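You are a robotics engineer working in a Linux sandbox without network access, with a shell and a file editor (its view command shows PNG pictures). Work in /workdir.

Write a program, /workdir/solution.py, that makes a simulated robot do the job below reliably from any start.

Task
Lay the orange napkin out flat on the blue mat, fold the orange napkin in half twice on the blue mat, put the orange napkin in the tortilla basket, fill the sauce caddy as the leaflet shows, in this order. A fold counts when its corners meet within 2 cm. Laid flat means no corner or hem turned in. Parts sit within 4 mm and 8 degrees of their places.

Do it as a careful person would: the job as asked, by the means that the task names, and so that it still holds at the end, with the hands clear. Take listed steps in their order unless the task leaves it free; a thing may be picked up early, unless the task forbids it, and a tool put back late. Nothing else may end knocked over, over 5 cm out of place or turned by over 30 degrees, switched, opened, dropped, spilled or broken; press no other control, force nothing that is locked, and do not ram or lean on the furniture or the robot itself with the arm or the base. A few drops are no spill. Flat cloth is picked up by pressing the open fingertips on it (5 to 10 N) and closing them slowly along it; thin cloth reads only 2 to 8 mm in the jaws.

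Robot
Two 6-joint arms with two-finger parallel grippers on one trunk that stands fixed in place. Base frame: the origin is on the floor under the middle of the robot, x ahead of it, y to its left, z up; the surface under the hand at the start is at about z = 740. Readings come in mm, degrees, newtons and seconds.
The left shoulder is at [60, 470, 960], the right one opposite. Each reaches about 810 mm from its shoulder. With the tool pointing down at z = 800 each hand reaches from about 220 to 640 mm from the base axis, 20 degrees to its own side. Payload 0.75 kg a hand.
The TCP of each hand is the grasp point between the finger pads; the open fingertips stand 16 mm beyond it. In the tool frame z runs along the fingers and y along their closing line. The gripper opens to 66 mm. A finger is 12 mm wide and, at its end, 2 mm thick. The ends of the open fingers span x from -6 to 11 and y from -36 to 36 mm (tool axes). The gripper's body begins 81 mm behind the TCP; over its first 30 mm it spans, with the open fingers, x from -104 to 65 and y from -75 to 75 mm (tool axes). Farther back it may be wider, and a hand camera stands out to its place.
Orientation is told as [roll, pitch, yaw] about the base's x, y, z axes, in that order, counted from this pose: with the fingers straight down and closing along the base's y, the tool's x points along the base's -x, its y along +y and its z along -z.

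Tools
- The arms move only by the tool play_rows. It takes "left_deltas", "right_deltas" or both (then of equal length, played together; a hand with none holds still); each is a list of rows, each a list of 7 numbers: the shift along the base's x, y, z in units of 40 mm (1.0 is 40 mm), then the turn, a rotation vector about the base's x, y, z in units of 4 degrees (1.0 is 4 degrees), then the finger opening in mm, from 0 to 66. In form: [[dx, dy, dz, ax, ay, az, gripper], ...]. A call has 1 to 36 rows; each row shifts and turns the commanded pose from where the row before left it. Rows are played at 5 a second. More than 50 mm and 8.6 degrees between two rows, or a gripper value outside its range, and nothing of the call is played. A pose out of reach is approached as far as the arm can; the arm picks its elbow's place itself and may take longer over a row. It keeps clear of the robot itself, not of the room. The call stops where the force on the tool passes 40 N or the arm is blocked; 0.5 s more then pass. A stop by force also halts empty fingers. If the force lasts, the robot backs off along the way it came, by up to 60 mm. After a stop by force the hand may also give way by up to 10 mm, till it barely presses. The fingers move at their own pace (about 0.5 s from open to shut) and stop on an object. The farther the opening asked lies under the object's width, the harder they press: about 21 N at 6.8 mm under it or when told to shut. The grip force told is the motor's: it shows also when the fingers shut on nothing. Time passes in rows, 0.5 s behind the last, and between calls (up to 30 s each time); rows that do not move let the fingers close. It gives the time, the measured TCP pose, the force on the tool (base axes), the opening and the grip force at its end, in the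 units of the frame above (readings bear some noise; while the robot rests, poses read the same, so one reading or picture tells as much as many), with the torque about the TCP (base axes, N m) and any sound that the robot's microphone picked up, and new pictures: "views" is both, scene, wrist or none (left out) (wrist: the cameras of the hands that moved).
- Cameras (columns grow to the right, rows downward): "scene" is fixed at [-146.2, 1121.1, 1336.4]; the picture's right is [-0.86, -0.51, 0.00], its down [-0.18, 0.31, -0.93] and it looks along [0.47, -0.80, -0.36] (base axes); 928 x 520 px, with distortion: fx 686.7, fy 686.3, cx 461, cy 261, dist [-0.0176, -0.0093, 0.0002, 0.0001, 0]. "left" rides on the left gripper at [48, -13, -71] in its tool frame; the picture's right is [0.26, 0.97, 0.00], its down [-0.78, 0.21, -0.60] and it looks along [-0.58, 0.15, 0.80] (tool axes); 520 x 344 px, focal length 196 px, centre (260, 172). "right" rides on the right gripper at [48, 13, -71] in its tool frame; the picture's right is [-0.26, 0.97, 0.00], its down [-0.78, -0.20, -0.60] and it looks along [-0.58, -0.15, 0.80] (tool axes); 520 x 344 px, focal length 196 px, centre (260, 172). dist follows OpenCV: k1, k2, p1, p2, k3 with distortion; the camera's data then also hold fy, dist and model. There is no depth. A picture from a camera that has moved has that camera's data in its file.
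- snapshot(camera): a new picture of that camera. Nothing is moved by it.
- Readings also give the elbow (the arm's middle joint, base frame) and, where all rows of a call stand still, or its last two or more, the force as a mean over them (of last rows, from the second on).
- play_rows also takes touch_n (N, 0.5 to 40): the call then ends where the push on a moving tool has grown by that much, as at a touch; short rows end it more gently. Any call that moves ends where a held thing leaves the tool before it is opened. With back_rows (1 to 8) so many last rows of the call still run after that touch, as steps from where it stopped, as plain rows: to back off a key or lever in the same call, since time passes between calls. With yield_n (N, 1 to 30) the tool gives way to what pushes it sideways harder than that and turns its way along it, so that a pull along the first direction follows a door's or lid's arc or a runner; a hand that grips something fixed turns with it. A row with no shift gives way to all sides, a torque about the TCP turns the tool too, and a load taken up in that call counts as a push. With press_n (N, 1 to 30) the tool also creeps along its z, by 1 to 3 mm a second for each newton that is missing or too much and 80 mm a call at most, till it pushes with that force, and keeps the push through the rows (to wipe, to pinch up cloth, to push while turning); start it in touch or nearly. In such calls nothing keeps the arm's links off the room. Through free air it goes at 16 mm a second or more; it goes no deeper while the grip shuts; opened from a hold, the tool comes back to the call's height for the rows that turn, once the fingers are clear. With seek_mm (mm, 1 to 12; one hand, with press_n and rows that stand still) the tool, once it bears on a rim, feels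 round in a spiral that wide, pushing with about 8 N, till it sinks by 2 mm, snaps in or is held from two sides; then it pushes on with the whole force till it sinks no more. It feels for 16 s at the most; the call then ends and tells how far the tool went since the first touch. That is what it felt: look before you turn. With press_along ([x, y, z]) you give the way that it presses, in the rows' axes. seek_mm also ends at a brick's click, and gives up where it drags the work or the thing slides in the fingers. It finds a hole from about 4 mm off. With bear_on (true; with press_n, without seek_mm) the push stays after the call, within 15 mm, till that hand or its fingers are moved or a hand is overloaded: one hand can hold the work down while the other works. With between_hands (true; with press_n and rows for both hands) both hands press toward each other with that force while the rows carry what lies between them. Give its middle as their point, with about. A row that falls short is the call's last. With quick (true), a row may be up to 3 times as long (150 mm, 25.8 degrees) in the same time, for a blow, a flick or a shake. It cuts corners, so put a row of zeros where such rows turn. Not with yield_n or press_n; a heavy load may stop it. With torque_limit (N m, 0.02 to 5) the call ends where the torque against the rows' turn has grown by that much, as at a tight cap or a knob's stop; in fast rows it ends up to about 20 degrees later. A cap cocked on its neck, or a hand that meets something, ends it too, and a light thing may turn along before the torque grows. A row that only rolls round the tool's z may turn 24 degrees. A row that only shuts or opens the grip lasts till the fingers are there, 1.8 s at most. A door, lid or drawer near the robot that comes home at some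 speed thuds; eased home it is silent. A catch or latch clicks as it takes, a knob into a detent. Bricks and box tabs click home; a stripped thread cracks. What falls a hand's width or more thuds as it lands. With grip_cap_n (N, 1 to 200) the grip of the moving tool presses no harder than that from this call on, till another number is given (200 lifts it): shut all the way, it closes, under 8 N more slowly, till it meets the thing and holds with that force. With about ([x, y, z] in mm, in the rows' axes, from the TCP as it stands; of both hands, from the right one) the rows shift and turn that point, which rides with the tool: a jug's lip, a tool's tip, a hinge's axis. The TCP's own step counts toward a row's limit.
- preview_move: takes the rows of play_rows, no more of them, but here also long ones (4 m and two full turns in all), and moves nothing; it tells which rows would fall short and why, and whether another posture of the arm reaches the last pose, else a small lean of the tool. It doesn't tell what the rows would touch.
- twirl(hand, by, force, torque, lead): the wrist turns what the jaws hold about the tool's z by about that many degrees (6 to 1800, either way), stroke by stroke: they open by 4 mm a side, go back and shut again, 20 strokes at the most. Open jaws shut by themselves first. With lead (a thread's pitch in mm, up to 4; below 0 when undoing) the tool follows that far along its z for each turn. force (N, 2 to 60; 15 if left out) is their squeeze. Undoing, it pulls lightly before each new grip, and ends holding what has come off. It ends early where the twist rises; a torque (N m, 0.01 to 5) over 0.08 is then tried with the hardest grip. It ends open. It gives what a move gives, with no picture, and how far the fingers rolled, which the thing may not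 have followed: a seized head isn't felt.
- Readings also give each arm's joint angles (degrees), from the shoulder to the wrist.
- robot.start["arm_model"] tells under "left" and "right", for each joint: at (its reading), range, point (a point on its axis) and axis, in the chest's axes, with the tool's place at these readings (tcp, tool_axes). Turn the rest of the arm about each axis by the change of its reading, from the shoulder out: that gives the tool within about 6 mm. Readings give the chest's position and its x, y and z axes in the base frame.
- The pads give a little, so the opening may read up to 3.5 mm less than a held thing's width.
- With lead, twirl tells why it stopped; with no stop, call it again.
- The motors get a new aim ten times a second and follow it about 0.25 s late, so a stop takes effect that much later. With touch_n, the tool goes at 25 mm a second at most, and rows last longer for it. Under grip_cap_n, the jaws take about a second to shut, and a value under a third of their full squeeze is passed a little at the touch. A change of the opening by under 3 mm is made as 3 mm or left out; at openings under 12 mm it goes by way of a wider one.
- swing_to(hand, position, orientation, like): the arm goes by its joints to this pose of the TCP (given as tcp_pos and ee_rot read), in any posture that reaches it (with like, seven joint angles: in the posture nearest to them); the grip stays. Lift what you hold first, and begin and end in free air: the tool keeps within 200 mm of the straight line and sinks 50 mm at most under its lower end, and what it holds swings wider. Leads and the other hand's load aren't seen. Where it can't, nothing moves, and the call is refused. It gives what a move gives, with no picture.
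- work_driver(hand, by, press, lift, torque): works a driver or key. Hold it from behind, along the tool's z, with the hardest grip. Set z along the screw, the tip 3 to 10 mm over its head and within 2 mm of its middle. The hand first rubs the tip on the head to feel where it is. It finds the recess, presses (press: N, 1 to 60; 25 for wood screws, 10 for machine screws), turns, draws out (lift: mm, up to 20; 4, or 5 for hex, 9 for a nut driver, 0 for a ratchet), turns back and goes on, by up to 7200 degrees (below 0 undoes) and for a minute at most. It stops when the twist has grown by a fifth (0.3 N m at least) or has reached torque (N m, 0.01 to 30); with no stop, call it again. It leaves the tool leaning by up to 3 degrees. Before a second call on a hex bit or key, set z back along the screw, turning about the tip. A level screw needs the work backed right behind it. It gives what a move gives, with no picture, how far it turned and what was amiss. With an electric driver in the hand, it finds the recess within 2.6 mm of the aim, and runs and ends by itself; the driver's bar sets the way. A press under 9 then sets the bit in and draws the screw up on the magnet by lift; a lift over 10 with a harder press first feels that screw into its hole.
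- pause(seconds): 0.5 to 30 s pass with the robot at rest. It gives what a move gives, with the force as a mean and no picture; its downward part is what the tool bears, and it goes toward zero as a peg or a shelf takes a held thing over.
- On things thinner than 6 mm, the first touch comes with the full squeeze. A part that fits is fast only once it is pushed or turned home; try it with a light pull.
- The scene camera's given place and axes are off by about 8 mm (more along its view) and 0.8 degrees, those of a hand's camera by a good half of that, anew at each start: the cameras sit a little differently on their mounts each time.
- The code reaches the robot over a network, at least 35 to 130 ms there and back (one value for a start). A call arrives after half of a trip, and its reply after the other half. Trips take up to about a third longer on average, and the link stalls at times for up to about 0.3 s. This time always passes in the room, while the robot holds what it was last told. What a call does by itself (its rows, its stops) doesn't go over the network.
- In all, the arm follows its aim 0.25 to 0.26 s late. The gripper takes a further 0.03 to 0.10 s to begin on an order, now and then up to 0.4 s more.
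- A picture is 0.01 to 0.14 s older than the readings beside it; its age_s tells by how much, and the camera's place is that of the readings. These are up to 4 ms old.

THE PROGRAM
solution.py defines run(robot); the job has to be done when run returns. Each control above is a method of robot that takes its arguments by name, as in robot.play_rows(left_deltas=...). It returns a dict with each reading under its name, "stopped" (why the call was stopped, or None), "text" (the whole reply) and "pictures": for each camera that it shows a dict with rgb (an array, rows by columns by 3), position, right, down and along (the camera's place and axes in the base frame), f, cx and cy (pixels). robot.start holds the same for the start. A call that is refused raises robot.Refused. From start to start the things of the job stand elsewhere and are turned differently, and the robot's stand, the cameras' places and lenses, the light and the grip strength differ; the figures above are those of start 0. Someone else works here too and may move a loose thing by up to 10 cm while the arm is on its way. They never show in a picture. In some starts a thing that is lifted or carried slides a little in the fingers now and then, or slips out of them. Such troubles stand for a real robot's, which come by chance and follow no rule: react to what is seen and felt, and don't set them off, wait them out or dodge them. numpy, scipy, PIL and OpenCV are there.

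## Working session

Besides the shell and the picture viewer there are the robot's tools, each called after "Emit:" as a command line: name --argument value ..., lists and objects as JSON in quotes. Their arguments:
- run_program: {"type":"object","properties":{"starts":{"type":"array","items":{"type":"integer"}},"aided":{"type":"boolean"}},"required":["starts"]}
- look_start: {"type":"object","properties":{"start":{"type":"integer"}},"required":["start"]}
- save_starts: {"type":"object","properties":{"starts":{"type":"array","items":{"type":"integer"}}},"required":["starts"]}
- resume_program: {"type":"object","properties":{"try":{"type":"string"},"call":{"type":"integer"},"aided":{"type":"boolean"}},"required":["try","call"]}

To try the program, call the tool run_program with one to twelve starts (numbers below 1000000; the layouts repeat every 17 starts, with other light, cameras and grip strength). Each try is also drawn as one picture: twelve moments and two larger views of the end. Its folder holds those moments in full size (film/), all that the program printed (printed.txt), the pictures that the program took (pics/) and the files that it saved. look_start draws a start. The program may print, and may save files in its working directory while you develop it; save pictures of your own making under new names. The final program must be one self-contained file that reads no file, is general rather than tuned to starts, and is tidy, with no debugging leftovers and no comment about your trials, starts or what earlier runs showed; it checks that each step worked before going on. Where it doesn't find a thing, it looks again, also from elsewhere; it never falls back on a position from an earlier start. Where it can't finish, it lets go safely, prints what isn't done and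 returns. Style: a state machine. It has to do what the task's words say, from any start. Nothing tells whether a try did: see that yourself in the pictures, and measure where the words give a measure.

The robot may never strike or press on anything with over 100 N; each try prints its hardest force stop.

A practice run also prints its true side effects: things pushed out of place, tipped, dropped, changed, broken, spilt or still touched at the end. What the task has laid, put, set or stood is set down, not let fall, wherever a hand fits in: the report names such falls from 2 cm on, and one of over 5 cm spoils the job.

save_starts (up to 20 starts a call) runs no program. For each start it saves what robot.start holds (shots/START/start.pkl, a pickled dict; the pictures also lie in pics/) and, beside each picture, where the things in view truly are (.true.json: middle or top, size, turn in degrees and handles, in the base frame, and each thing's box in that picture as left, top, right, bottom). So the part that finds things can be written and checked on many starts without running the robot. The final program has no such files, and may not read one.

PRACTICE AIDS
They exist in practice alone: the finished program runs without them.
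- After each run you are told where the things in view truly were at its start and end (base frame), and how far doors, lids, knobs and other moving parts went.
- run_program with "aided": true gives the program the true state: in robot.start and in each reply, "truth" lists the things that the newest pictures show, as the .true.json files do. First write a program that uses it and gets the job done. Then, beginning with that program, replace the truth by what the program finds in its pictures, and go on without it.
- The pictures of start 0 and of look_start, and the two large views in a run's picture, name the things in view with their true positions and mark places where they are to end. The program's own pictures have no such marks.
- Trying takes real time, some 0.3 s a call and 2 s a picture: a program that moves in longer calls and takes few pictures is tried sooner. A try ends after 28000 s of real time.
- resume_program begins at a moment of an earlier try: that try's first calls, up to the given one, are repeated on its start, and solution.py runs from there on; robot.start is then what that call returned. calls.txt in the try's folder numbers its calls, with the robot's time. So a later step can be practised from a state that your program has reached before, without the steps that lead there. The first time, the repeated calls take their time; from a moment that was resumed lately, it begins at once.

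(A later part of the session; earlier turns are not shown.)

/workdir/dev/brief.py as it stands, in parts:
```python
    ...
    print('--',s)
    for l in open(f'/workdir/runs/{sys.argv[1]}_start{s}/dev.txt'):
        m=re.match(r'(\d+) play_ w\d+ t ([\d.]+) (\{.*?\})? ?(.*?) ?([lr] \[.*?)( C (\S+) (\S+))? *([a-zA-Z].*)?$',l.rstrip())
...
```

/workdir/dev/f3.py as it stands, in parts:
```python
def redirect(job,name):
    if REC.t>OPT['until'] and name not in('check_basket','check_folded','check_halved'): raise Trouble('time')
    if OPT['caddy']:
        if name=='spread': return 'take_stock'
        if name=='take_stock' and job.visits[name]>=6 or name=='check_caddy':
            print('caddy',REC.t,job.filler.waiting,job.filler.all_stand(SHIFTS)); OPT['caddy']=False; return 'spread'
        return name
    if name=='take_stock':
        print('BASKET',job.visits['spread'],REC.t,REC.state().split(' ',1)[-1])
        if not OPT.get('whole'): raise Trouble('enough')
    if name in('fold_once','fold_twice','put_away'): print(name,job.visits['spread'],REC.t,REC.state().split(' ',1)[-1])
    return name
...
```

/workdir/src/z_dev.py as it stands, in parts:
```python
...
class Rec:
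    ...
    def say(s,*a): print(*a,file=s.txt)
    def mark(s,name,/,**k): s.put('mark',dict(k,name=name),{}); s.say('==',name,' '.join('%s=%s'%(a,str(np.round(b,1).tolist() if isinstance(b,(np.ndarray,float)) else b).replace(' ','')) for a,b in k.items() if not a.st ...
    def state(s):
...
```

Emit:
run_program --starts '[57,58,59,60,61,62,63,64,65,66,67,68]' --aided true

```text
start 57: the program ran to its end; ended at 555 s after 338 calls; force stops 0; side effects: none; picture: runs/041_start57/film.png
truly, at the start (base frame, mm): orange napkin middle [645.0, 225.0, 755.0], its own corners [[578.0, 315.0, 753.0], [599.0, 180.0, 742.0], [637.0, 208.0, 782.0], [689.0, 306.0, 741.0]], 29% lying open; blue mat top [485.0, -75.0, 742.0], turned -90.0 degrees; tortilla basket top [398.0, 312.0, 745.0], turned -95.0 degrees; sauce caddy middle [629.0, -454.0, 770.0], turned 124.0 degrees; red sauce bottle middle [420.0, -589.0, 801.0], turned -160.0 degrees; green sauce bottle middle [484.0, -305.0, 801.0], turned -82.0 degrees; yellow sauce bottle middle [411.0, -353.0, 801.0], turned 119.0 degrees; salt shaker middle [334.0, -353.0, 774.0], turned 61.0 degrees; pepper shaker middle [440.0, -418.0, 774.0], turned -76.0 degrees; chili shaker middle [363.0, -436.0, 774.0], turned -93.0 degrees; tortilla basket middle [398.0, 312.0, 757.0], turned -95.0 degrees
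truly, at the end (base frame, mm): orange napkin middle [384.0, -37.0, 745.0], its own corners [[329.0, -184.0, 749.0], [319.0, -178.0, 743.0], [318.0, 116.0, 743.0], [313.0, 86.0, 743.0]], 50% lying open; blue mat top [485.0, -75.0, 742.0], turned -90.0 degrees; tortilla basket top [398.0, 312.0, 745.0], turned -95.0 degrees; sauce caddy middle [629.0, -454.0, 770.0], turned 124.0 degrees; red sauce bottle middle [420.0, -589.0, 801.0], turned -160.0 degrees; green sauce bottle middle [484.0, -305.0, 801.0], turned -82.0 degrees; yellow sauce bottle middle [411.0, -353.0, 801.0], turned 119.0 degrees; salt shaker middle [334.0, -353.0, 774.0], turned 61.0 degrees; pepper shaker middle [440.0, -418.0, 774.0], turned -76.0 degrees; chili shaker middle [363.0, -436.0, 774.0], turned -93.0 degrees; tortilla basket middle [398.0, 312.0, 757.0], turned -95.0 degrees
fold_once 12 397.7 P[262,284,285,289,386,405] D405 o0.96
Stopped: time. Not done: fold the napkin in half twice; put the napkin in the basket; fill the sauce caddy.

start 58: the program ran to its end; ended at 576 s after 334 calls; force stops 1, the hardest at 40 N; side effects: none; picture: runs/041_start58/film.png
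truly, at the start (base frame, mm): orange napkin middle [664.0, 321.0, 757.0], its own corners [[572.0, 371.0, 752.0], [631.0, 256.0, 742.0], [662.0, 281.0, 772.0], [686.0, 397.0, 741.0]], 29% lying open; blue mat top [485.0, -75.0, 742.0], turned -90.0 degrees; tortilla basket top [396.0, 308.0, 745.0], turned -89.0 degrees; sauce caddy middle [626.0, -377.0, 771.0], turned 51.0 degrees; red sauce bottle middle [320.0, -448.0, 801.0], turned -134.0 degrees; green sauce bottle middle [533.0, -607.0, 801.0], turned 72.0 degrees; yellow sauce bottle middle [419.0, -385.0, 801.0], turned -6.0 degrees; salt shaker middle [372.0, -513.0, 774.0], turned -80.0 degrees; pepper shaker middle [424.0, -324.0, 774.0], turned -47.0 degrees; chili shaker middle [330.0, -320.0, 774.0], turned -116.0 degrees; tortilla basket middle [396.0, 308.0, 757.0], turned -89.0 degrees
truly, at the end (base frame, mm): orange napkin middle [473.0, -62.0, 747.0], its own corners [[359.0, -99.0, 767.0], [621.0, -77.0, 743.0], [607.0, 69.0, 744.0], [343.0, 57.0, 743.0]], 68% lying open; blue mat top [485.0, -75.0, 742.0], turned -90.0 degrees; tortilla basket top [396.0, 308.0, 745.0], turned -89.0 degrees; sauce caddy middle [626.0, -377.0, 771.0], turned 51.0 degrees; red sauce bottle middle [320.0, -448.0, 801.0], turned -134.0 degrees; green sauce bottle middle [533.0, -607.0, 801.0], turned 72.0 degrees; yellow sauce bottle middle [419.0, -385.0, 801.0], turned -6.0 degrees; salt shaker middle [372.0, -513.0, 774.0], turned -80.0 degrees; pepper shaker middle [424.0, -324.0, 774.0], turned -47.0 degrees; chili shaker middle [330.0, -320.0, 774.0], turned -116.0 degrees; tortilla basket middle [396.0, 308.0, 757.0], turned -89.0 degrees
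fold_once 6 221.3 P[274,278,291,293,401,403] D403 o0.92
Stopped: time. Not done: lay the napkin out flat; fold the napkin in half twice; put the napkin in the basket; fill the sauce caddy.

start 59: the program ran to its end; ended at 544 s after 308 calls; force stops 0; side effects: none; picture: runs/041_start59/film.png
truly, at the start (base frame, mm): orange napkin middle [626.0, 364.0, 756.0], its own corners [[557.0, 454.0, 742.0], [585.0, 319.0, 742.0], [622.0, 336.0, 773.0], [665.0, 454.0, 741.0]], 30% lying open; blue mat top [435.0, -25.0, 742.0], turned -90.0 degrees; tortilla basket top [368.0, 312.0, 745.0], turned -91.0 degrees; sauce caddy middle [560.0, -482.0, 770.0], turned -28.0 degrees; red sauce bottle middle [383.0, -451.0, 801.0], turned -119.0 degrees; green sauce bottle middle [457.0, -310.0, 801.0], turned 29.0 degrees; yellow sauce bottle middle [313.0, -526.0, 801.0], turned 104.0 degrees; salt shaker middle [339.0, -305.0, 774.0], turned -1.0 degrees; pepper shaker middle [377.0, -372.0, 774.0], turned -42.0 degrees; chili shaker middle [278.0, -416.0, 774.0], turned 71.0 degrees; tortilla basket middle [368.0, 312.0, 757.0], turned -91.0 degrees
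truly, at the end (base frame, mm): orange napkin middle [425.0, -30.0, 745.0], its own corners [[268.0, 109.0, 746.0], [552.0, 111.0, 749.0], [558.0, -139.0, 763.0], [295.0, -182.0, 743.0]], 93% lying open; blue mat top [435.0, -25.0, 742.0], turned -90.0 degrees; tortilla basket top [368.0, 312.0, 745.0], turned -91.0 degrees; sauce caddy middle [560.0, -482.0, 770.0], turned -28.0 degrees; red sauce bottle middle [383.0, -451.0, 801.0], turned -119.0 degrees; green sauce bottle middle [457.0, -310.0, 801.0], turned 29.0 degrees; yellow sauce bottle middle [313.0, -526.0, 801.0], turned 104.0 degrees; salt shaker middle [339.0, -305.0, 774.0], turned -1.0 degrees; pepper shaker middle [377.0, -372.0, 774.0], turned -42.0 degrees; chili shaker middle [278.0, -416.0, 774.0], turned 71.0 degrees; tortilla basket middle [368.0, 312.0, 757.0], turned -91.0 degrees
fold_once 6 212.2 P[287,293,293,294,412,413] D413 o0.98
fold_twice 6 255.2 P[13,25,288,291,295,297] D297 o0.51
put_away 6 340.7 P[15,25,40,52,77,91] D91 o0.28
Stopped: time. Not done: lay the napkin out flat; fold the napkin in half twice; put the napkin in the basket; fill the sauce caddy.

start 60: the program ran to its end; ended at 611 s after 481 calls; force stops 0; side effects: none; picture: runs/041_start60/film.png
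truly, at the start (base frame, mm): orange napkin middle [587.0, 296.0, 753.0], its own corners [[525.0, 366.0, 755.0], [542.0, 254.0, 742.0], [633.0, 287.0, 770.0], [664.0, 394.0, 741.0]], 32% lying open; blue mat top [435.0, -25.0, 742.0], turned -90.0 degrees; tortilla basket top [365.0, 345.0, 745.0], turned -99.0 degrees; sauce caddy middle [468.0, -459.0, 770.0], turned -111.0 degrees; red sauce bottle middle [327.0, -444.0, 801.0], turned -94.0 degrees; green sauce bottle middle [504.0, -286.0, 801.0], turned -124.0 degrees; yellow sauce bottle middle [268.0, -276.0, 801.0], turned -46.0 degrees; salt shaker middle [249.0, -380.0, 774.0], turned -177.0 degrees; pepper shaker middle [261.0, -466.0, 774.0], turned 154.0 degrees; chili shaker middle [319.0, -373.0, 774.0], turned -65.0 degrees; tortilla basket middle [365.0, 345.0, 757.0], turned -99.0 degrees
truly, at the end (base frame, mm): orange napkin middle [394.0, -33.0, 744.0], its own corners [[320.0, 115.0, 745.0], [327.0, -182.0, 743.0], [331.0, -175.0, 745.0], [328.0, 110.0, 750.0]], 51% lying open; blue mat top [435.0, -25.0, 742.0], turned -90.0 degrees; sauce caddy middle [468.0, -459.0, 770.0], turned -111.0 degrees; red sauce bottle middle [327.0, -444.0, 801.0], turned -94.0 degrees; green sauce bottle middle [504.0, -286.0, 801.0], turned -124.0 degrees; yellow sauce bottle middle [268.0, -276.0, 801.0], turned -46.0 degrees; salt shaker middle [249.0, -380.0, 774.0], turned -177.0 degrees; pepper shaker middle [261.0, -466.0, 774.0], turned 154.0 degrees; chili shaker middle [319.0, -373.0, 774.0], turned -65.0 degrees; tortilla basket middle [365.0, 345.0, 757.0], turned -99.0 degrees
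fold_once 5 178.6 P[286,290,294,295,409,415] D415 o0.98
fold_twice 5 228.2 P[6,7,287,291,293,297] D297 o0.51
fold_twice 5 313.1 P[7,9,286,291,292,297] D297 o0.51
fold_twice 5 324.4 P[7,9,286,291,292,297] D297 o0.51
fold_twice 5 419.3 P[7,9,286,291,292,297] D297 o0.51
fold_twice 5 445.7 P[7,8,285,291,291,297] D297 o0.51
fold_twice 5 471.6 P[7,9,285,291,291,297] D297 o0.51
fold_twice 5 511.9 P[8,9,285,290,292,297] D297 o0.51
Stopped: time. Not done: fold the napkin in half twice; put the napkin in the basket; fill the sauce caddy.

start 61: the program ran to its end; ended at 560 s after 270 calls; force stops 0; side effects: none; picture: runs/041_start61/film.png
truly, at the start (base frame, mm): orange napkin middle [626.0, 282.0, 756.0], its own corners [[609.0, 392.0, 742.0], [561.0, 264.0, 742.0], [653.0, 257.0, 768.0], [707.0, 330.0, 741.0]], 31% lying open; blue mat top [435.0, -25.0, 742.0], turned -90.0 degrees; tortilla basket top [374.0, 339.0, 745.0], turned -101.0 degrees; sauce caddy middle [555.0, -408.0, 770.0], turned 6.0 degrees; red sauce bottle middle [336.0, -434.0, 801.0], turned -9.0 degrees; green sauce bottle middle [418.0, -577.0, 801.0], turned -168.0 degrees; yellow sauce bottle middle [394.0, -421.0, 801.0], turned 99.0 degrees; salt shaker middle [277.0, -450.0, 774.0], turned 87.0 degrees; pepper shaker middle [315.0, -328.0, 774.0], turned -46.0 degrees; chili shaker middle [484.0, -298.0, 774.0], turned 98.0 degrees; tortilla basket middle [374.0, 339.0, 757.0], turned -101.0 degrees
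truly, at the end (base frame, mm): orange napkin middle [420.0, 15.0, 756.0], its own corners [[317.0, -154.0, 743.0], [395.0, 12.0, 749.0], [576.0, 127.0, 756.0], [400.0, -33.0, 742.0]], 33% lying open; blue mat top [435.0, -25.0, 742.0], turned -90.0 degrees; tortilla basket top [374.0, 339.0, 745.0], turned -101.0 degrees; sauce caddy middle [555.0, -408.0, 770.0], turned 6.0 degrees; red sauce bottle middle [336.0, -434.0, 801.0], turned -9.0 degrees; green sauce bottle middle [418.0, -577.0, 801.0], turned -168.0 degrees; yellow sauce bottle middle [394.0, -421.0, 801.0], turned 99.0 degrees; salt shaker middle [277.0, -450.0, 774.0], turned 87.0 degrees; pepper shaker middle [315.0, -328.0, 774.0], turned -46.0 degrees; chili shaker middle [484.0, -298.0, 774.0], turned 98.0 degrees; tortilla basket middle [374.0, 339.0, 757.0], turned -101.0 degrees
Stopped: time. Not done: lay the napkin out flat; fold the napkin in half twice; put the napkin in the basket; fill the sauce caddy.

start 62: the program ran to its end; ended at 588 s after 341 calls; force stops 1, the hardest at 40 N; side effects: none; picture: runs/041_start62/film.png
truly, at the start (base frame, mm): orange napkin middle [651.0, 311.0, 755.0], its own corners [[594.0, 389.0, 755.0], [611.0, 269.0, 741.0], [699.0, 312.0, 763.0], [711.0, 398.0, 741.0]], 27% lying open; blue mat top [435.0, -25.0, 742.0], turned -90.0 degrees; tortilla basket top [374.0, 365.0, 745.0], turned -81.0 degrees; sauce caddy middle [595.0, -357.0, 770.0], turned -95.0 degrees; red sauce bottle middle [401.0, -395.0, 801.0], turned -176.0 degrees; green sauce bottle middle [366.0, -308.0, 801.0], turned -139.0 degrees; yellow sauce bottle middle [256.0, -374.0, 801.0], turned -155.0 degrees; salt shaker middle [277.0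, -299.0, 774.0], turned 17.0 degrees; pepper shaker middle [335.0, -379.0, 774.0], turned -110.0 degrees; chili shaker middle [433.0, -541.0, 774.0], turned -46.0 degrees; tortilla basket middle [374.0, 365.0, 757.0], turned -81.0 degrees
truly, at the end (base frame, mm): orange napkin middle [380.0, -46.0, 748.0], its own corners [[305.0, -109.0, 750.0], [326.0, -78.0, 743.0], [309.0, -118.0, 743.0], [308.0, -113.0, 743.0]], 26% lying open; blue mat top [435.0, -25.0, 742.0], turned -90.0 degrees; tortilla basket top [374.0, 365.0, 745.0], turned -81.0 degrees; sauce caddy middle [595.0, -357.0, 770.0], turned -95.0 degrees; red sauce bottle middle [401.0, -395.0, 801.0], turned -176.0 degrees; green sauce bottle middle [366.0, -308.0, 801.0], turned -139.0 degrees; yellow sauce bottle middle [256.0, -374.0, 801.0], turned -155.0 degrees; salt shaker middle [277.0, -299.0, 774.0], turned 17.0 degrees; pepper shaker middle [335.0, -379.0, 774.0], turned -110.0 degrees; chili shaker middle [433.0, -541.0, 774.0], turned -46.0 degrees; tortilla basket middle [374.0, 365.0, 757.0], turned -81.0 degrees
fold_once 14 441.5 P[264,276,281,285,371,410] D410 o0.94
fold_twice 14 514.0 P[13,37,253,262,288,298] D298 o0.51
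fold_twice 14 525.8 P[13,37,253,262,288,298] D298 o0.51
Stopped: time. Not done: put the napkin in the basket; fill the sauce caddy.

start 63: the program ran to its end; ended at 336 s after 171 calls; force stops 0; side effects: none; picture: runs/041_start63/film.png
truly, at the start (base frame, mm): orange napkin middle [648.0, 243.0, 757.0], its own corners [[565.0, 309.0, 742.0], [608.0, 185.0, 742.0], [637.0, 211.0, 775.0], [667.0, 330.0, 741.0]], 29% lying open; blue mat top [435.0, -75.0, 742.0], turned -90.0 degrees; tortilla basket top [369.0, 320.0, 745.0], turned -89.0 degrees; sauce caddy middle [554.0, -383.0, 770.0], turned -92.0 degrees; red sauce bottle middle [349.0, -354.0, 801.0], turned -96.0 degrees; green sauce bottle middle [413.0, -381.0, 801.0], turned -107.0 degrees; yellow sauce bottle middle [279.0, -361.0, 801.0], turned 68.0 degrees; salt shaker middle [412.0, -527.0, 774.0], turned 87.0 degrees; pepper shaker middle [313.0, -468.0, 774.0], turned -8.0 degrees; chili shaker middle [286.0, -298.0, 774.0], turned -164.0 degrees; tortilla basket middle [369.0, 320.0, 757.0], turned -89.0 degrees; sauce caddy leaflet middle [763.0, -178.0, 873.0], turned -93.0 degrees
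truly, at the end (base frame, mm): orange napkin middle [431.0, -80.0, 757.0], its own corners [[400.0, -82.0, 743.0], [338.0, 88.0, 746.0], [379.0, -65.0, 743.0], [546.0, -222.0, 757.0]], 35% lying open; blue mat top [435.0, -75.0, 742.0], turned -90.0 degrees; tortilla basket top [369.0, 320.0, 745.0], turned -89.0 degrees; sauce caddy middle [554.0, -383.0, 770.0], turned -92.0 degrees; red sauce bottle middle [349.0, -354.0, 801.0], turned -96.0 degrees; green sauce bottle middle [413.0, -381.0, 801.0], turned -107.0 degrees; yellow sauce bottle middle [279.0, -361.0, 801.0], turned 68.0 degrees; salt shaker middle [412.0, -527.0, 774.0], turned 87.0 degrees; pepper shaker middle [313.0, -468.0, 774.0], turned -8.0 degrees; chili shaker middle [286.0, -298.0, 774.0], turned -164.0 degrees; tortilla basket middle [369.0, 320.0, 757.0], turned -89.0 degrees
Stopped: the napkin is not to be seen. Not done: lay the napkin out flat; fold the napkin in half twice; put the napkin in the basket; fill the sauce caddy.

start 64: the program ran to its end; ended at 555 s after 332 calls; force stops 0; side effects: none; picture: runs/041_start64/film.png
truly, at the start (base frame, mm): orange napkin middle [631.0, 324.0, 757.0], its own corners [[590.0, 429.0, 741.0], [584.0, 293.0, 741.0], [693.0, 325.0, 758.0], [682.0, 424.0, 741.0]], 31% lying open; blue mat top [435.0, -25.0, 742.0], turned -90.0 degrees; tortilla basket top [373.0, 314.0, 745.0], turned -86.0 degrees; sauce caddy middle [564.0, -359.0, 770.0], turned -5.0 degrees; red sauce bottle middle [361.0, -541.0, 801.0], turned -160.0 degrees; green sauce bottle middle [345.0, -349.0, 801.0], turned 97.0 degrees; yellow sauce bottle middle [272.0, -303.0, 801.0], turned 92.0 degrees; salt shaker middle [433.0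, -493.0, 774.0], turned 40.0 degrees; pepper shaker middle [279.0, -420.0, 774.0], turned 88.0 degrees; chili shaker middle [411.0, -324.0, 774.0], turned 88.0 degrees; tortilla basket middle [373.0, 314.0, 757.0], turned -86.0 degrees
truly, at the end (base frame, mm): orange napkin middle [439.0, 3.0, 747.0], its own corners [[515.0, 90.0, 759.0], [304.0, 107.0, 763.0], [305.0, -133.0, 743.0], [571.0, -118.0, 745.0]], 79% lying open; blue mat top [435.0, -25.0, 742.0], turned -90.0 degrees; tortilla basket top [373.0, 314.0, 745.0], turned -86.0 degrees; sauce caddy middle [564.0, -359.0, 770.0], turned -5.0 degrees; red sauce bottle middle [361.0, -541.0, 801.0], turned -160.0 degrees; green sauce bottle middle [345.0, -349.0, 801.0], turned 97.0 degrees; yellow sauce bottle middle [272.0, -303.0, 801.0], turned 92.0 degrees; salt shaker middle [433.0, -493.0, 774.0], turned 40.0 degrees; pepper shaker middle [279.0, -420.0, 774.0], turned 88.0 degrees; chili shaker middle [411.0, -324.0, 774.0], turned 88.0 degrees; tortilla basket middle [373.0, 314.0, 757.0], turned -86.0 degrees
fold_once 7 216.9 P[290,291,291,294,409,416] D416 o1.0
Stopped: time. Not done: lay the napkin out flat; fold the napkin in half twice; put the napkin in the basket; fill the sauce caddy.

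start 65: the program ran to its end; ended at 567 s after 289 calls; force stops 0; side effects: none; picture: runs/041_start65/film.png
truly, at the start (base frame, mm): orange napkin middle [622.0, 322.0, 756.0], its own corners [[569.0, 413.0, 745.0], [580.0, 281.0, 742.0], [669.0, 308.0, 773.0], [667.0, 412.0, 741.0]], 31% lying open; blue mat top [435.0, -25.0, 742.0], turned -90.0 degrees; tortilla basket top [397.0, 309.0, 745.0], turned -87.0 degrees; sauce caddy middle [605.0, -408.0, 770.0], turned -80.0 degrees; red sauce bottle middle [401.0, -324.0, 801.0], turned 94.0 degrees; green sauce bottle middle [449.0, -409.0, 801.0], turned -45.0 degrees; yellow sauce bottle middle [478.0, -518.0, 801.0], turned 147.0 degrees; salt shaker middle [392.0, -569.0, 774.0], turned 9.0 degrees; pepper shaker middle [386.0, -476.0, 774.0], turned -60.0 degrees; chili shaker middle [346.0, -308.0, 774.0], turned -84.0 degrees; sauce caddy leaflet middle [802.0, -230.0, 873.0], turned -90.0 degrees; tortilla basket middle [397.0, 309.0, 757.0], turned -87.0 degrees
truly, at the end (base frame, mm): orange napkin middle [415.0, -27.0, 744.0], its own corners [[558.0, 122.0, 745.0], [562.0, -154.0, 745.0], [275.0, -183.0, 743.0], [265.0, 110.0, 743.0]], 97% lying open; blue mat top [435.0, -25.0, 742.0], turned -90.0 degrees; tortilla basket top [397.0, 309.0, 745.0], turned -87.0 degrees; sauce caddy middle [605.0, -408.0, 770.0], turned -80.0 degrees; red sauce bottle middle [401.0, -324.0, 801.0], turned 94.0 degrees; green sauce bottle middle [449.0, -409.0, 801.0], turned -45.0 degrees; yellow sauce bottle middle [478.0, -518.0, 801.0], turned 147.0 degrees; salt shaker middle [392.0, -569.0, 774.0], turned 9.0 degrees; pepper shaker middle [386.0, -476.0, 774.0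], turned -60.0 degrees; chili shaker middle [346.0, -308.0, 774.0], turned -84.0 degrees; tortilla basket middle [397.0, 309.0, 757.0], turned -87.0 degrees
Stopped: time. Not done: lay the napkin out flat; fold the napkin in half twice; put the napkin in the basket; fill the sauce caddy.

start 66: the program ran to its end; ended at 571 s after 370 calls; force stops 0; side effects: none; picture: runs/041_start66/film.png
truly, at the start (base frame, mm): orange napkin middle [643.0, 284.0, 755.0], its own corners [[594.0, 369.0, 754.0], [592.0, 254.0, 742.0], [688.0, 274.0, 764.0], [708.0, 354.0, 741.0]], 29% lying open; blue mat top [435.0, -25.0, 742.0], turned -90.0 degrees; tortilla basket top [338.0, 355.0, 745.0], turned -91.0 degrees; sauce caddy middle [597.0, -484.0, 770.0], turned 72.0 degrees; red sauce bottle middle [370.0, -333.0, 801.0], turned 55.0 degrees; green sauce bottle middle [542.0, -324.0, 801.0], turned -66.0 degrees; yellow sauce bottle middle [385.0, -418.0, 801.0], turned 54.0 degrees; salt shaker middle [459.0, -296.0, 774.0], turned 16.0 degrees; pepper shaker middle [313.0, -534.0, 774.0], turned -6.0 degrees; chili shaker middle [273.0, -296.0, 774.0], turned 11.0 degrees; tortilla basket middle [338.0, 355.0, 757.0], turned -91.0 degrees
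truly, at the end (base frame, mm): orange napkin middle [338.0, 341.0, 749.0], its own corners [[273.0, 259.0, 746.0], [274.0, 260.0, 747.0], [271.0, 274.0, 753.0], [288.0, 267.0, 746.0]], 27% lying open; blue mat top [435.0, -25.0, 742.0], turned -90.0 degrees; tortilla basket top [338.0, 355.0, 745.0], turned -91.0 degrees; sauce caddy middle [598.0, -484.0, 770.0], turned 72.0 degrees; red sauce bottle middle [553.0, -538.0, 807.0], turned -9.0 degrees; green sauce bottle middle [572.0, -476.0, 807.0], turned -101.0 degrees; yellow sauce bottle middle [593.0, -414.0, 807.0], turned 67.0 degrees; salt shaker middle [611.0, -556.0, 780.0], turned 133.0 degrees; pepper shaker middle [313.0, -534.0, 774.0], turned -6.0 degrees; chili shaker middle [273.0, -296.0, 774.0], turned 11.0 degrees; tortilla basket middle [338.0, 355.0, 757.0], turned -91.0 degrees
fold_once 8 281.4 P[282,291,293,295,403,418] D418 o0.96
fold_twice 8 335.3 P[11,14,283,287,294,299] D299 o0.5
put_away 8 380.9 P[5,6,9,17,17,19] D19 o0.26
BASKET 8 405.3 P[1,14,15,16,17,18] D20 o0.27
Stopped: time. Not done: fill the sauce caddy.
Not in the caddy: pepper shaker, chili shaker.

start 67: the program ran to its end; ended at 564 s after 341 calls; force stops 0; side effects: none; picture: runs/041_start67/film.png
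truly, at the start (base frame, mm): orange napkin middle [619.0, 338.0, 756.0], its own corners [[592.0, 433.0, 741.0], [580.0, 301.0, 741.0], [664.0, 345.0, 763.0], [656.0, 404.0, 741.0]], 25% lying open; blue mat top [435.0, -25.0, 742.0], turned -90.0 degrees; tortilla basket top [372.0, 365.0, 745.0], turned -82.0 degrees; sauce caddy middle [593.0, -385.0, 770.0], turned -102.0 degrees; red sauce bottle middle [462.0, -302.0, 801.0], turned 83.0 degrees; green sauce bottle middle [453.0, -372.0, 801.0], turned 111.0 degrees; yellow sauce bottle middle [379.0, -442.0, 801.0], turned 165.0 degrees; salt shaker middle [319.0, -360.0, 774.0], turned -98.0 degrees; pepper shaker middle [262.0, -271.0, 774.0], turned -14.0 degrees; chili shaker middle [264.0, -520.0, 774.0], turned -13.0 degrees; tortilla basket middle [372.0, 365.0, 757.0], turned -82.0 degrees
truly, at the end (base frame, mm): orange napkin middle [428.0, -20.0, 744.0], its own corners [[572.0, -147.0, 745.0], [283.0, -159.0, 745.0], [300.0, 122.0, 757.0], [574.0, 118.0, 752.0]], 93% lying open; blue mat top [435.0, -25.0, 742.0], turned -90.0 degrees; tortilla basket top [372.0, 365.0, 745.0], turned -82.0 degrees; sauce caddy middle [593.0, -385.0, 770.0], turned -102.0 degrees; red sauce bottle middle [462.0, -302.0, 801.0], turned 83.0 degrees; green sauce bottle middle [453.0, -372.0, 801.0], turned 111.0 degrees; yellow sauce bottle middle [379.0, -442.0, 801.0], turned 165.0 degrees; salt shaker middle [319.0, -360.0, 774.0], turned -98.0 degrees; pepper shaker middle [262.0, -271.0, 774.0], turned -14.0 degrees; chili shaker middle [264.0, -520.0, 774.0], turned -13.0 degrees; tortilla basket middle [372.0, 365.0, 757.0], turned -82.0 degrees
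fold_once 5 224.4 P[291,293,296,297,410,422] D422 o0.98
Stopped: time. Not done: lay the napkin out flat; fold the napkin in half twice; put the napkin in the basket; fill the sauce caddy.

start 68: the program ran to its end; ended at 521 s after 341 calls; force stops 0; side effects: none; picture: runs/041_start68/film.png
truly, at the start (base frame, mm): orange napkin middle [616.0, 375.0, 756.0], its own corners [[530.0, 439.0, 758.0], [594.0, 327.0, 742.0], [627.0, 339.0, 783.0], [661.0, 456.0, 741.0]], 29% lying open; blue mat top [435.0, -25.0, 742.0], turned -90.0 degrees; tortilla basket top [364.0, 324.0, 745.0], turned -99.0 degrees; sauce caddy middle [503.0, -440.0, 770.0], turned -93.0 degrees; red sauce bottle middle [370.0, -510.0, 801.0], turned -91.0 degrees; green sauce bottle middle [376.0, -275.0, 801.0], turned -39.0 degrees; yellow sauce bottle middle [331.0, -442.0, 801.0], turned -48.0 degrees; salt shaker middle [441.0, -279.0, 774.0], turned 178.0 degrees; pepper shaker middle [265.0, -353.0, 774.0], turned -121.0 degrees; chili shaker middle [279.0, -272.0, 774.0], turned -51.0 degrees; tortilla basket middle [364.0, 324.0, 757.0], turned -99.0 degrees; sauce caddy leaflet middle [753.0, -126.0, 873.0], turned -99.0 degrees
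truly, at the end (base frame, mm): orange napkin middle [369.0, 320.0, 750.0], its own corners [[291.0, 264.0, 746.0], [285.0, 263.0, 746.0], [300.0, 230.0, 746.0], [328.0, 246.0, 749.0]], 28% lying open; blue mat top [435.0, -25.0, 742.0], turned -90.0 degrees; tortilla basket top [364.0, 324.0, 745.0], turned -99.0 degrees; sauce caddy middle [503.0, -440.0, 770.0], turned -93.0 degrees; red sauce bottle middle [535.0, -375.0, 807.0], turned -80.0 degrees; green sauce bottle middle [529.0, -442.0, 807.0], turned -10.0 degrees; yellow sauce bottle middle [527.0, -508.0, 807.0], turned -98.0 degrees; salt shaker middle [473.0, -372.0, 780.0], turned 166.0 degrees; pepper shaker middle [467.0, -436.0, 780.0], turned -65.0 degrees; chili shaker middle [464.0, -504.0, 780.0], turned -25.0 degrees; tortilla basket middle [364.0, 324.0, 757.0], turned -99.0 degrees
fold_once 4 154.6 P[286,290,292,293,410,411] D411 o0.96
fold_twice 4 202.4 P[13,16,291,298,298,305] D305 o0.5
put_away 4 291.5 P[16,26,27,30,31,44] D44 o0.28
BASKET 4 318.9 P[6,32,35,36,41,46] D46 o0.28
Done: the napkin lies folded in the basket and the caddy is filled.
```

```bash
cd /workdir; cat > dev/ev.py <<'E'
"compact event list of runs: ev.py PREFIX starts [fold|spread]"
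import sys,re
mode=[a for a in sys.argv[2:] if not a.isdigit()]
for s in filter(str.isdigit,sys.argv[2:]):
    out=[]
    for l in open(f'/workdir/runs/{sys.argv[1]}_start{s}/dev.txt'):
        if not l.startswith('=='): continue
        w=l.split(); k=dict(x.split('=',1) for x in w[2:] if '=' in x); n=w[1]
        if n=='state': st=k['to']; call=k['n']; t=k['t']
        if n=='state' and st in('fold_once','fold_twice','put_away'): out.append(f"\n  {st}#{call}" if mode!=['spread'] else st[-4:])
        if mode==['fold'] and st=='spread' or mode==['spread'] and st!='spread': continue
        P=re.search(r'P\[(.*?)\]',l); P=P.group(1).split(',') if P else ['?']*6
        if n in('look','inbasket'):
            out.append(f"[{int(call)+3}:{float(k['area']):.0f}"+({'check_halved':f' h{P[0]},{P[1]}','check_folded':f' q{P[5]}','check_basket':f' b{P[5]}'}.get(st,''))+(' bl%.0f'%max(eval(k['blunt'])) if st=='spread' and float(k['area'])>88 else '')+']')
        if n=='pinch': out.append(k['s']+k['k']+('+' if eval(k['w'].replace('np.float64',''))[2]>0.4 else '-'))
        if n=='two': out.append('hem%.0f/%.0f'%(float(k['hem']),float(k['psi'])))
        if n=='taut': out.append('T%.0f'%float(k['span']))
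        if n in('slip','lost','untaken','blocked','one'): out.append(n.upper())
        if n=='mid2': out.append('bare%s,w%s'%(k.get('bare'),k['w']))
        if n=='strips': out.append('strips'+str([round(x) for x in eval(k['mm'])]).replace(' ',''))
        if n=='quarter': out.append('Q'+k['strips']+k['miss'])
        if n=='landed': out.append('L'+k['s']+'%.0f,%.0f'%tuple(eval(k['miss'])))
        if n=='nudged': out.append('N'+''.join(k.values()).replace('.0',''))
    print('---',s,' '.join(out).replace('lE+ rE+','EE').replace('lN+ rN+','NN'))
E
python3 dev/ev.py 041 57 58 59 60 61 62 63 64 65 66 67 68 spread
```

```text
--- 57 [33:0] ONE lN+ [46:25] hem0/51 NN T223 [62:47] hem206/-64 EE T237 [77:78] hem260/88 lE+ rE- rS- rE- UNTAKEN [96:77] hem252/88 lE+ rE- rS+ T269 [116:95 bl14] hem258/-3 EE T243 [131:88 bl13] hem280/-5 EE T254 [146:86] hem250/1 lE- rE+ lS+ T269 [165:90 bl13] hem272/-2 EE T270 [180:97 bl10] hem244/-3 EE T270 [195:96 bl9] hem290/-5 lE+ rE- rS- rE- UNTAKEN [211:96 bl9] once
--- 58 [33:0] ONE lN+ [47:29] hem144/38 NN T263 [63:46] hem260/-43 lE- rE+ lS- lE- UNTAKEN [80:45] hem254/-40 EE T271 [96:85] hem274/83 lE- rE+ lS+ T265 [115:93 bl5] once [253:48] ONE rN+ [266:31] hem130/-45 EE T264 [282:67] hem282/-54 lE+ rE- rS+ SLIP [303:43] hem130/4 NN T162 [317:60] hem222/-7 lE- rE+ lS+ T202
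--- 59 [33:0] ONE lN+ [48:31] hem124/58 NN T262 [64:38] hem222/59 lE+ rE- rS- rE- UNTAKEN [82:45] hem290/-40 EE T269 [98:97 bl9] hem296/-0 EE T270 [113:98 bl6] once wice away [223:0] ONE lN+ [238:17] hem0/48 NN T132 [254:19] hem32/-52 NN T224 [270:38] hem268/-3 lE- rE+ lS+ T248 [292:94 bl18] hem286/-3 lE+ rE- rS- rE- UNTAKEN
--- 60 [33:6] ONE lN+ [46:33] hem108/37 NN T231 [62:81] hem298/7 lE+ rE- rS- rE- UNTAKEN [80:81] hem290/5 lE- rE- lS+ rS- rE+ T271 [103:98 bl6] once wice wice wice wice wice wice wice
--- 61 [33:7] ONE lN+ [46:26] hem98/60 NN T242 [61:36] hem102/34 NN T192 [77:25] hem138/-75 EE T140 [91:66] hem290/-84 lE- rE- lS+ rS- rE- UNTAKEN [112:64] hem276/-84 lE+ rE- rS- rE- UNTAKEN [132:66] hem266/-87 lE+ rE- rS- rE- UNTAKEN [151:66] hem218/-4 lE- rE- lS- rS- lE- rE- UNTAKEN [167:66] hem270/-90 EE SLIP [181:35] hem26/41 NN T261 [197:37] hem50/55 NN T258 [211:86] hem290/-2 lE- rE+ lS- lE- UNTAKEN [229:85] hem264/-91 EE T257 [242:77] hem258/-1 lE- rE+ lS+ T249 [261:88] ONE lN+
--- 62 [33:0] ONE lN+ [48:26] hem0/2 NN T261 [64:50] hem176/81 EE T184 [79:62] hem280/-94 EE T266 [92:95 bl10] hem282/2 lE- rE- lS- rS+ lE- UNTAKEN [110:95 bl10] hem276/-88 EE SLIP [125:44] hem82/-1 NN T154 [141:61] hem222/-13 EE T269 [154:76] hem288/11 UNTAKEN [161:77] hem248/109 EE T263 [176:95 bl11] hem278/89 EE T255 [191:86] hem296/-9 EE T270 [206:94 bl10] hem276/2 lE- rE- lS+ rS- rE- UNTAKEN [226:93 bl10] once wice wice
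--- 63 [53:0] ONE lN+ [68:22] hem46/59 NN T206 [82:26] hem0/-58 NN T232 [98:47] hem78/-1 NN T218 [113:25] hem0/4 NN T254 [127:45] hem132/-44 lE- rE+ lS+ T154 [146:20] ONE rN+ [158:0]
--- 64 [33:0] ONE lN+ [47:34] hem110/-2 NN T260 [63:74] hem256/10 EE T270 [76:97 bl23] hem276/-2 EE T269 [89:98 bl18] hem292/-2 EE T270 [104:99 bl16] hem296/-1 lE- rE+ lS+ T268 [123:100 bl6] once [238:51] ONE rN+ [249:41] hem84/-42 NN T245 [265:48] ONE rN+ [278:34] hem136/-44 NN T242 [293:45] hem216/-0 EE T232 [309:45] ONE lN+ [320:39] hem150/-3 EE T185
--- 65 [33:0] ONE lN+ [48:35] hem76/42 NN T260 [64:45] hem224/53 lE+ rE- rS- rE- UNTAKEN [82:43] hem238/52 lE+ rE- rS- rE- UNTAKEN [100:40] hem48/2 NN T262 [116:48] ONE rN+ [128:27] hem92/-29 NN T219 [142:28] hem82/-37 NN T257 [158:42] hem152/51 NN T256 [174:55] hem284/20 lE- rE- lS+ rS+ T271 [195:96 bl17] hem298/-0 lE+ rE- rS+ T270 [214:97 bl22] hem290/-3 lE+ rE- rS+ T270 [233:97 bl13] hem282/-0 EE T264 [248:95 bl21] hem294/-0 EE T268 [263:96 bl21] hem282/-2 EE T268 [278:96 bl20] hem290/2 EE T269
--- 66 [33:0] ONE lN+ [48:28] hem140/-64 NN T121 [63:46] hem146/-28 NN T160 [78:52] hem258/74 lE+ rE- rS+ T268 [101:93 bl13] hem292/6 lE- rE- lS- rS+ lE- UNTAKEN [121:88 bl13] hem292/-85 lE+ rE- rS+ T265 [140:98 bl8] hem288/5 EE T271 [155:98 bl7] once wice away
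--- 67 [53:0] ONE lN+ [68:40] hem252/44 EE T272 [84:35] hem186/-64 lE- rE+ lS- lE+ T247 [109:86] hem294/-9 EE T271 [124:98 bl4] once [260:51] ONE rN+ [271:32] hem128/-63 NN T260 [287:30] hem100/9 NN T262 [303:38] hem254/-50 lE- rE+ lS+ T256 [323:84] hem220/-5 lE+ rE- rS+ T259
--- 68 [33:0] ONE lN+ [48:23] hem86/51 NN T175 [64:60] hem250/-39 lE- rE+ lS+ T269 [83:96 bl6] once wice away
```

```bash
cd /workdir; sed -n '/def approach/,/def grips/p' old27/f_cloth.py | grep -v '^ *$' | cut -c1-190; grep -n "at_edge" old27/*.py | cut -c1-220; python3 dev/t61.py 041 | cut -c5- | awk '{print}' | sort -k3,3 | cut -c1-110 | awk '$3=="BAD" || NR%3==0'
```

```text
    def approach(self, goals, grips):
        """Bring hands over their (tip, axes) goals, an idle one out of the way; true if they got there."""
        ways = {side: self.parked(side) for side in HANDS}
        for side, (tip, axes) in goals.items():
            ways[side] = [self.raised(side), pose(at(tip, 885), axes, grips[side]),
                          pose(tip + 45 * UP, axes), pose(tip + 18 * UP, pace=20)]
        return self.rig.travel(ways) and all(norm(self.rig.tip(side) - tip - 18 * UP) < 25
                                             for side, (tip, _) in goals.items())
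    def plan(self, grabs):
        """Stances for {hand: Grab}, or None if there are none."""
        return self.room.together({
            side: self.room.stances(side, at(grab.point, MAT_Z), grab.heading, grab.opening, grab.strict,
                                    turn(grab.roll))
            for side, grab in grabs.items()})
    def pinch(self, grabs, stances):
        """Pinch the cloth and lift it a little; a hand that gets none tries again."""
        rig = self.rig
        def goal(side):
            outward = along(rig.arms[side].outward(grabs[side].point))
            return at(grabs[side].point - CREEP * outward, MAT_Z), stances[side][2]
        if not self.approach({side: goal(side) for side in grabs}, {side: grabs[side].opening for side in grabs}):
            note('blocked', why=rig.stopped)  # dev
            return False
        empty = list(grabs)
        for attempt in range(3):
            if attempt:
                for side in empty:
                    grabs[side].widen()
                rig.move({side: [pose(goal(side)[0] + 20 * UP, goal(side)[1], grabs[side].opening), pose()]
                          for side in empty})
            rig.move({side: pose(goal(side)[0] + 5 * UP, goal(side)[1], pace=7) for side in empty})
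            self.squeeze({side: grabs[side] for side in empty})
            w0 = {s: rig.arms[s].width for s in empty}; t0 = {s: rig.arms[s].pose() for s in empty}  # dev
            rig.move({side: [pose(rig.tip(side) + 14 * UP, pace=7), pose()] for side in empty})
            pinched(rig, grabs, empty, attempt, w0, t0)  # dev
            empty = [side for side in empty if not self.grips(side)]
            if not empty:
                break
        self.headings = {side: stances[side][1] for side in grabs}
        return not empty
    def squeeze(self, grabs):
        """Press the open fingertips on the cloth and close them slowly, until they bite."""
        rig = self.rig
        rig.play({side: grab.closing() for side, grab in grabs.items()}, press_n=OPT['press'], press_along=DOWN)
        OPT['first'] = {s: (rig.arms[s].width, rig.reply[s + "_finger_force"], bool(rig.stopped)) for s in grabs}  # dev
        for force in (OPT['press'] - 1, 3, 2):
            if all(rig.arms[side].width < 4 and rig.reply[side + "_finger_force"] > 14 for side in grabs):
                break
            rig.play(dict.fromkeys(grabs, stirred(np.zeros((3, 7)))), press_n=force, press_along=DOWN)
    def grips(self, side):
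old27/f_cloth.py:20:    def at_edge(cls, edge, inward, reach, still=True, roll=4.0):
old27/g_napkin.py:99:                yield {side: Grab.at_edge(edge, inward, 27, still=False)
old27/g_napkin.py:211:        grabs = {side: Grab.at_edge(far[side] + 13 * arm.sign * rightward, -away, 25)
old27/g_napkin.py:227:        grab = Grab.at_edge(left + 18 * away, rightward, self.reach, roll=8)
old27/g_napkin.py:279:        grab = Grab.at_edge(spine, inward, 36, roll=6)
57 r BAD op 38 roll 5 rl 5>4 in 7>1 side 11 z 750>749 tilt 19 [328.  69.] iw-88
57 r BAD op 38 roll 5 rl 5>4 in 9>4 side 9 z 750>749 tilt 19 [332.  64.] iw-88
57 r BAD op 38 roll 5 rl 5>5 in 3>6 side 11 z 747>745 tilt 0 [ 340. -191.] iw5
58 l BAD op 38 roll 5 rl 5>5 in 2>-0 side 10 z 747>745 tilt 12 [355.  47.] iw7
58 l BAD op 38 roll 5 rl 5>5 in 4>-3 side 8 z 748>745 tilt 1 [416.  22.] iw43
59 l BAD op 38 roll 5 rl 5>5 in -5>-5 side 11 z 747>745 tilt 6 [461.  77.] iw3
59 r BAD op 38 roll 5 rl 5>5 in -0>0 side 14 z 746>744 tilt 0 [ 293. -168.] iw3
59 r BAD op 38 roll 5 rl 5>5 in 2>-4 side 9 z 746>744 tilt 6 [372.  24.] iw-59
60 r BAD op 38 roll 5 rl 5>5 in -2>-0 side 13 z 747>745 tilt 1 [ 291. -141.] iw-5
60 r BAD op 38 roll 5 rl 5>5 in -5>-4 side 11 z 747>745 tilt 0 [ 287. -144.] iw-7
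61 l BAD op 38 roll 5 rl 4>3 in -2>-6 side 15 z 751>748 tilt 31 [572. 103.] iw-179
61 l BAD op 38 roll 5 rl 5>4 in 10>5 side 18 z 746>741 tilt 7 [301. -65.] iw84
61 l BAD op 38 roll 5 rl 5>5 in 7>6 side 10 z 747>742 tilt 0 [311. 119.] iw3
61 l BAD op 38 roll 5 rl 5>5 in 9>8 side 7 z 746>742 tilt 6 [288. 132.] iw4
61 r BAD op 38 roll 5 rl 5>5 in 6>7 side 5 z 748>747 tilt 12 [568. -93.] iw84
61 r BAD op 38 roll 5 rl 5>5 in 9>9 side 3 z 748>747 tilt 12 [569. -90.] iw84
61 r BAD op 38 roll 5 rl 5>6 in 8>9 side 5 z 748>747 tilt 12 [568. -90.] iw87
62 l BAD op 38 roll 5 rl 5>5 in 5>4 side 7 z 746>743 tilt 0 [298. 135.] iw-2
62 r BAD op 38 roll 5 rl 5>5 in 1>1 side 17 z 746>744 tilt -0 [ 275. -144.] iw-2
62 r BAD op 38 roll 5 rl 5>5 in 7>8 side 12 z 746>744 tilt 0 [ 296. -124.] iw-2
65 l BAD op 38 roll 5 rl 5>5 in 8>7 side 12 z 747>743 tilt 0 [475. 148.] iw-20
65 r BAD op 38 roll 5 rl 5>3 in 1>-5 side 15 z 747>745 tilt 13 [ 562. -151.] iw-180
65 r BAD op 38 roll 5 rl 5>5 in 6>3 side 18 z 746>744 tilt 0 [368. -48.] iw-53
65 r BAD op 38 roll 5 rl 5>5 in 8>6 side 17 z 746>744 tilt 0 [369. -51.] iw-52
66 l BAD op 38 roll 5 rl 5>5 in 6>5 side 7 z 748>743 tilt 0 [303. 146.] iw-6
66 r BAD op 38 roll 5 rl 5>5 in 3>4 side 8 z 747>746 tilt 0 [ 554. -154.] iw85
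66 r BAD op 38 roll 5 rl 5>5 in 7>7 side 9 z 746>744 tilt -0 [ 276. -125.] iw-6
67 l BAD op 38 roll 5 rl 5>4 in 2>-2 side 16 z 748>744 tilt 1 [340. -34.] iw64
57 l ok  op 38 roll 5 rl 5>5 in -5>-7 side 6 z 746>744 tilt 0 [347.  77.] iw2
57 l ok  op 38 roll 5 rl 5>5 in 3>7 side 10 z 747>744 tilt 0 [318.  99.] iw3
57 r ok  op 38 roll 5 rl 5>5 in -12>-12 side 6 z 746>746 tilt 0 [ 339. -158.] iw-1
58 l ok  op 38 roll 5 rl 5>5 in 3>-3 side 9 z 746>745 tilt -0 [432.  28.] iw40
59 r ok  op 38 roll 5 rl 5>5 in 3>4 side 3 z 748>744 tilt 6 [ 477. -155.] iw3
61 l ok  op 38 roll 5 rl 4>3 in 11>6 side 18 z 744>744 tilt 34 [ 327. -152.] iw91
61 r ok  op 38 roll 5 rl 5>5 in 2>1 side 21 z 747>747 tilt 6 [ 574. -146.] iw91
62 l ok  op 38 roll 5 rl 5>6 in -7>-6 side 10 z 748>747 tilt 13 [535.  53.] iw-109
62 r ok  op 38 roll 5 rl 4>4 in 4>2 side 14 z 749>747 tilt 29 [310. 115.] iw-89
62 r ok  op 38 roll 5 rl 5>5 in 2>4 side 1 z 746>744 tilt 0 [ 322. -186.] iw9
64 r ok  op 38 roll 5 rl 5>5 in 4>6 side 7 z 748>746 tilt 24 [ 328. -170.] iw3
65 l ok  op 38 roll 5 rl 5>4 in -0>-4 side 8 z 748>747 tilt 25 [559. 114.] iw178
65 l ok  op 38 roll 5 rl 5>4 in 2>-5 side 12 z 747>746 tilt 19 [561. 114.] iw-177
65 r ok  op 38 roll 5 rl 5>4 in 4>0 side 4 z 747>744 tilt 7 [ 554. -152.] iw178
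67 l ok  op 38 roll 5 rl 5>5 in 5>4 side 12 z 747>744 tilt 0 [272. 111.] iw9
```

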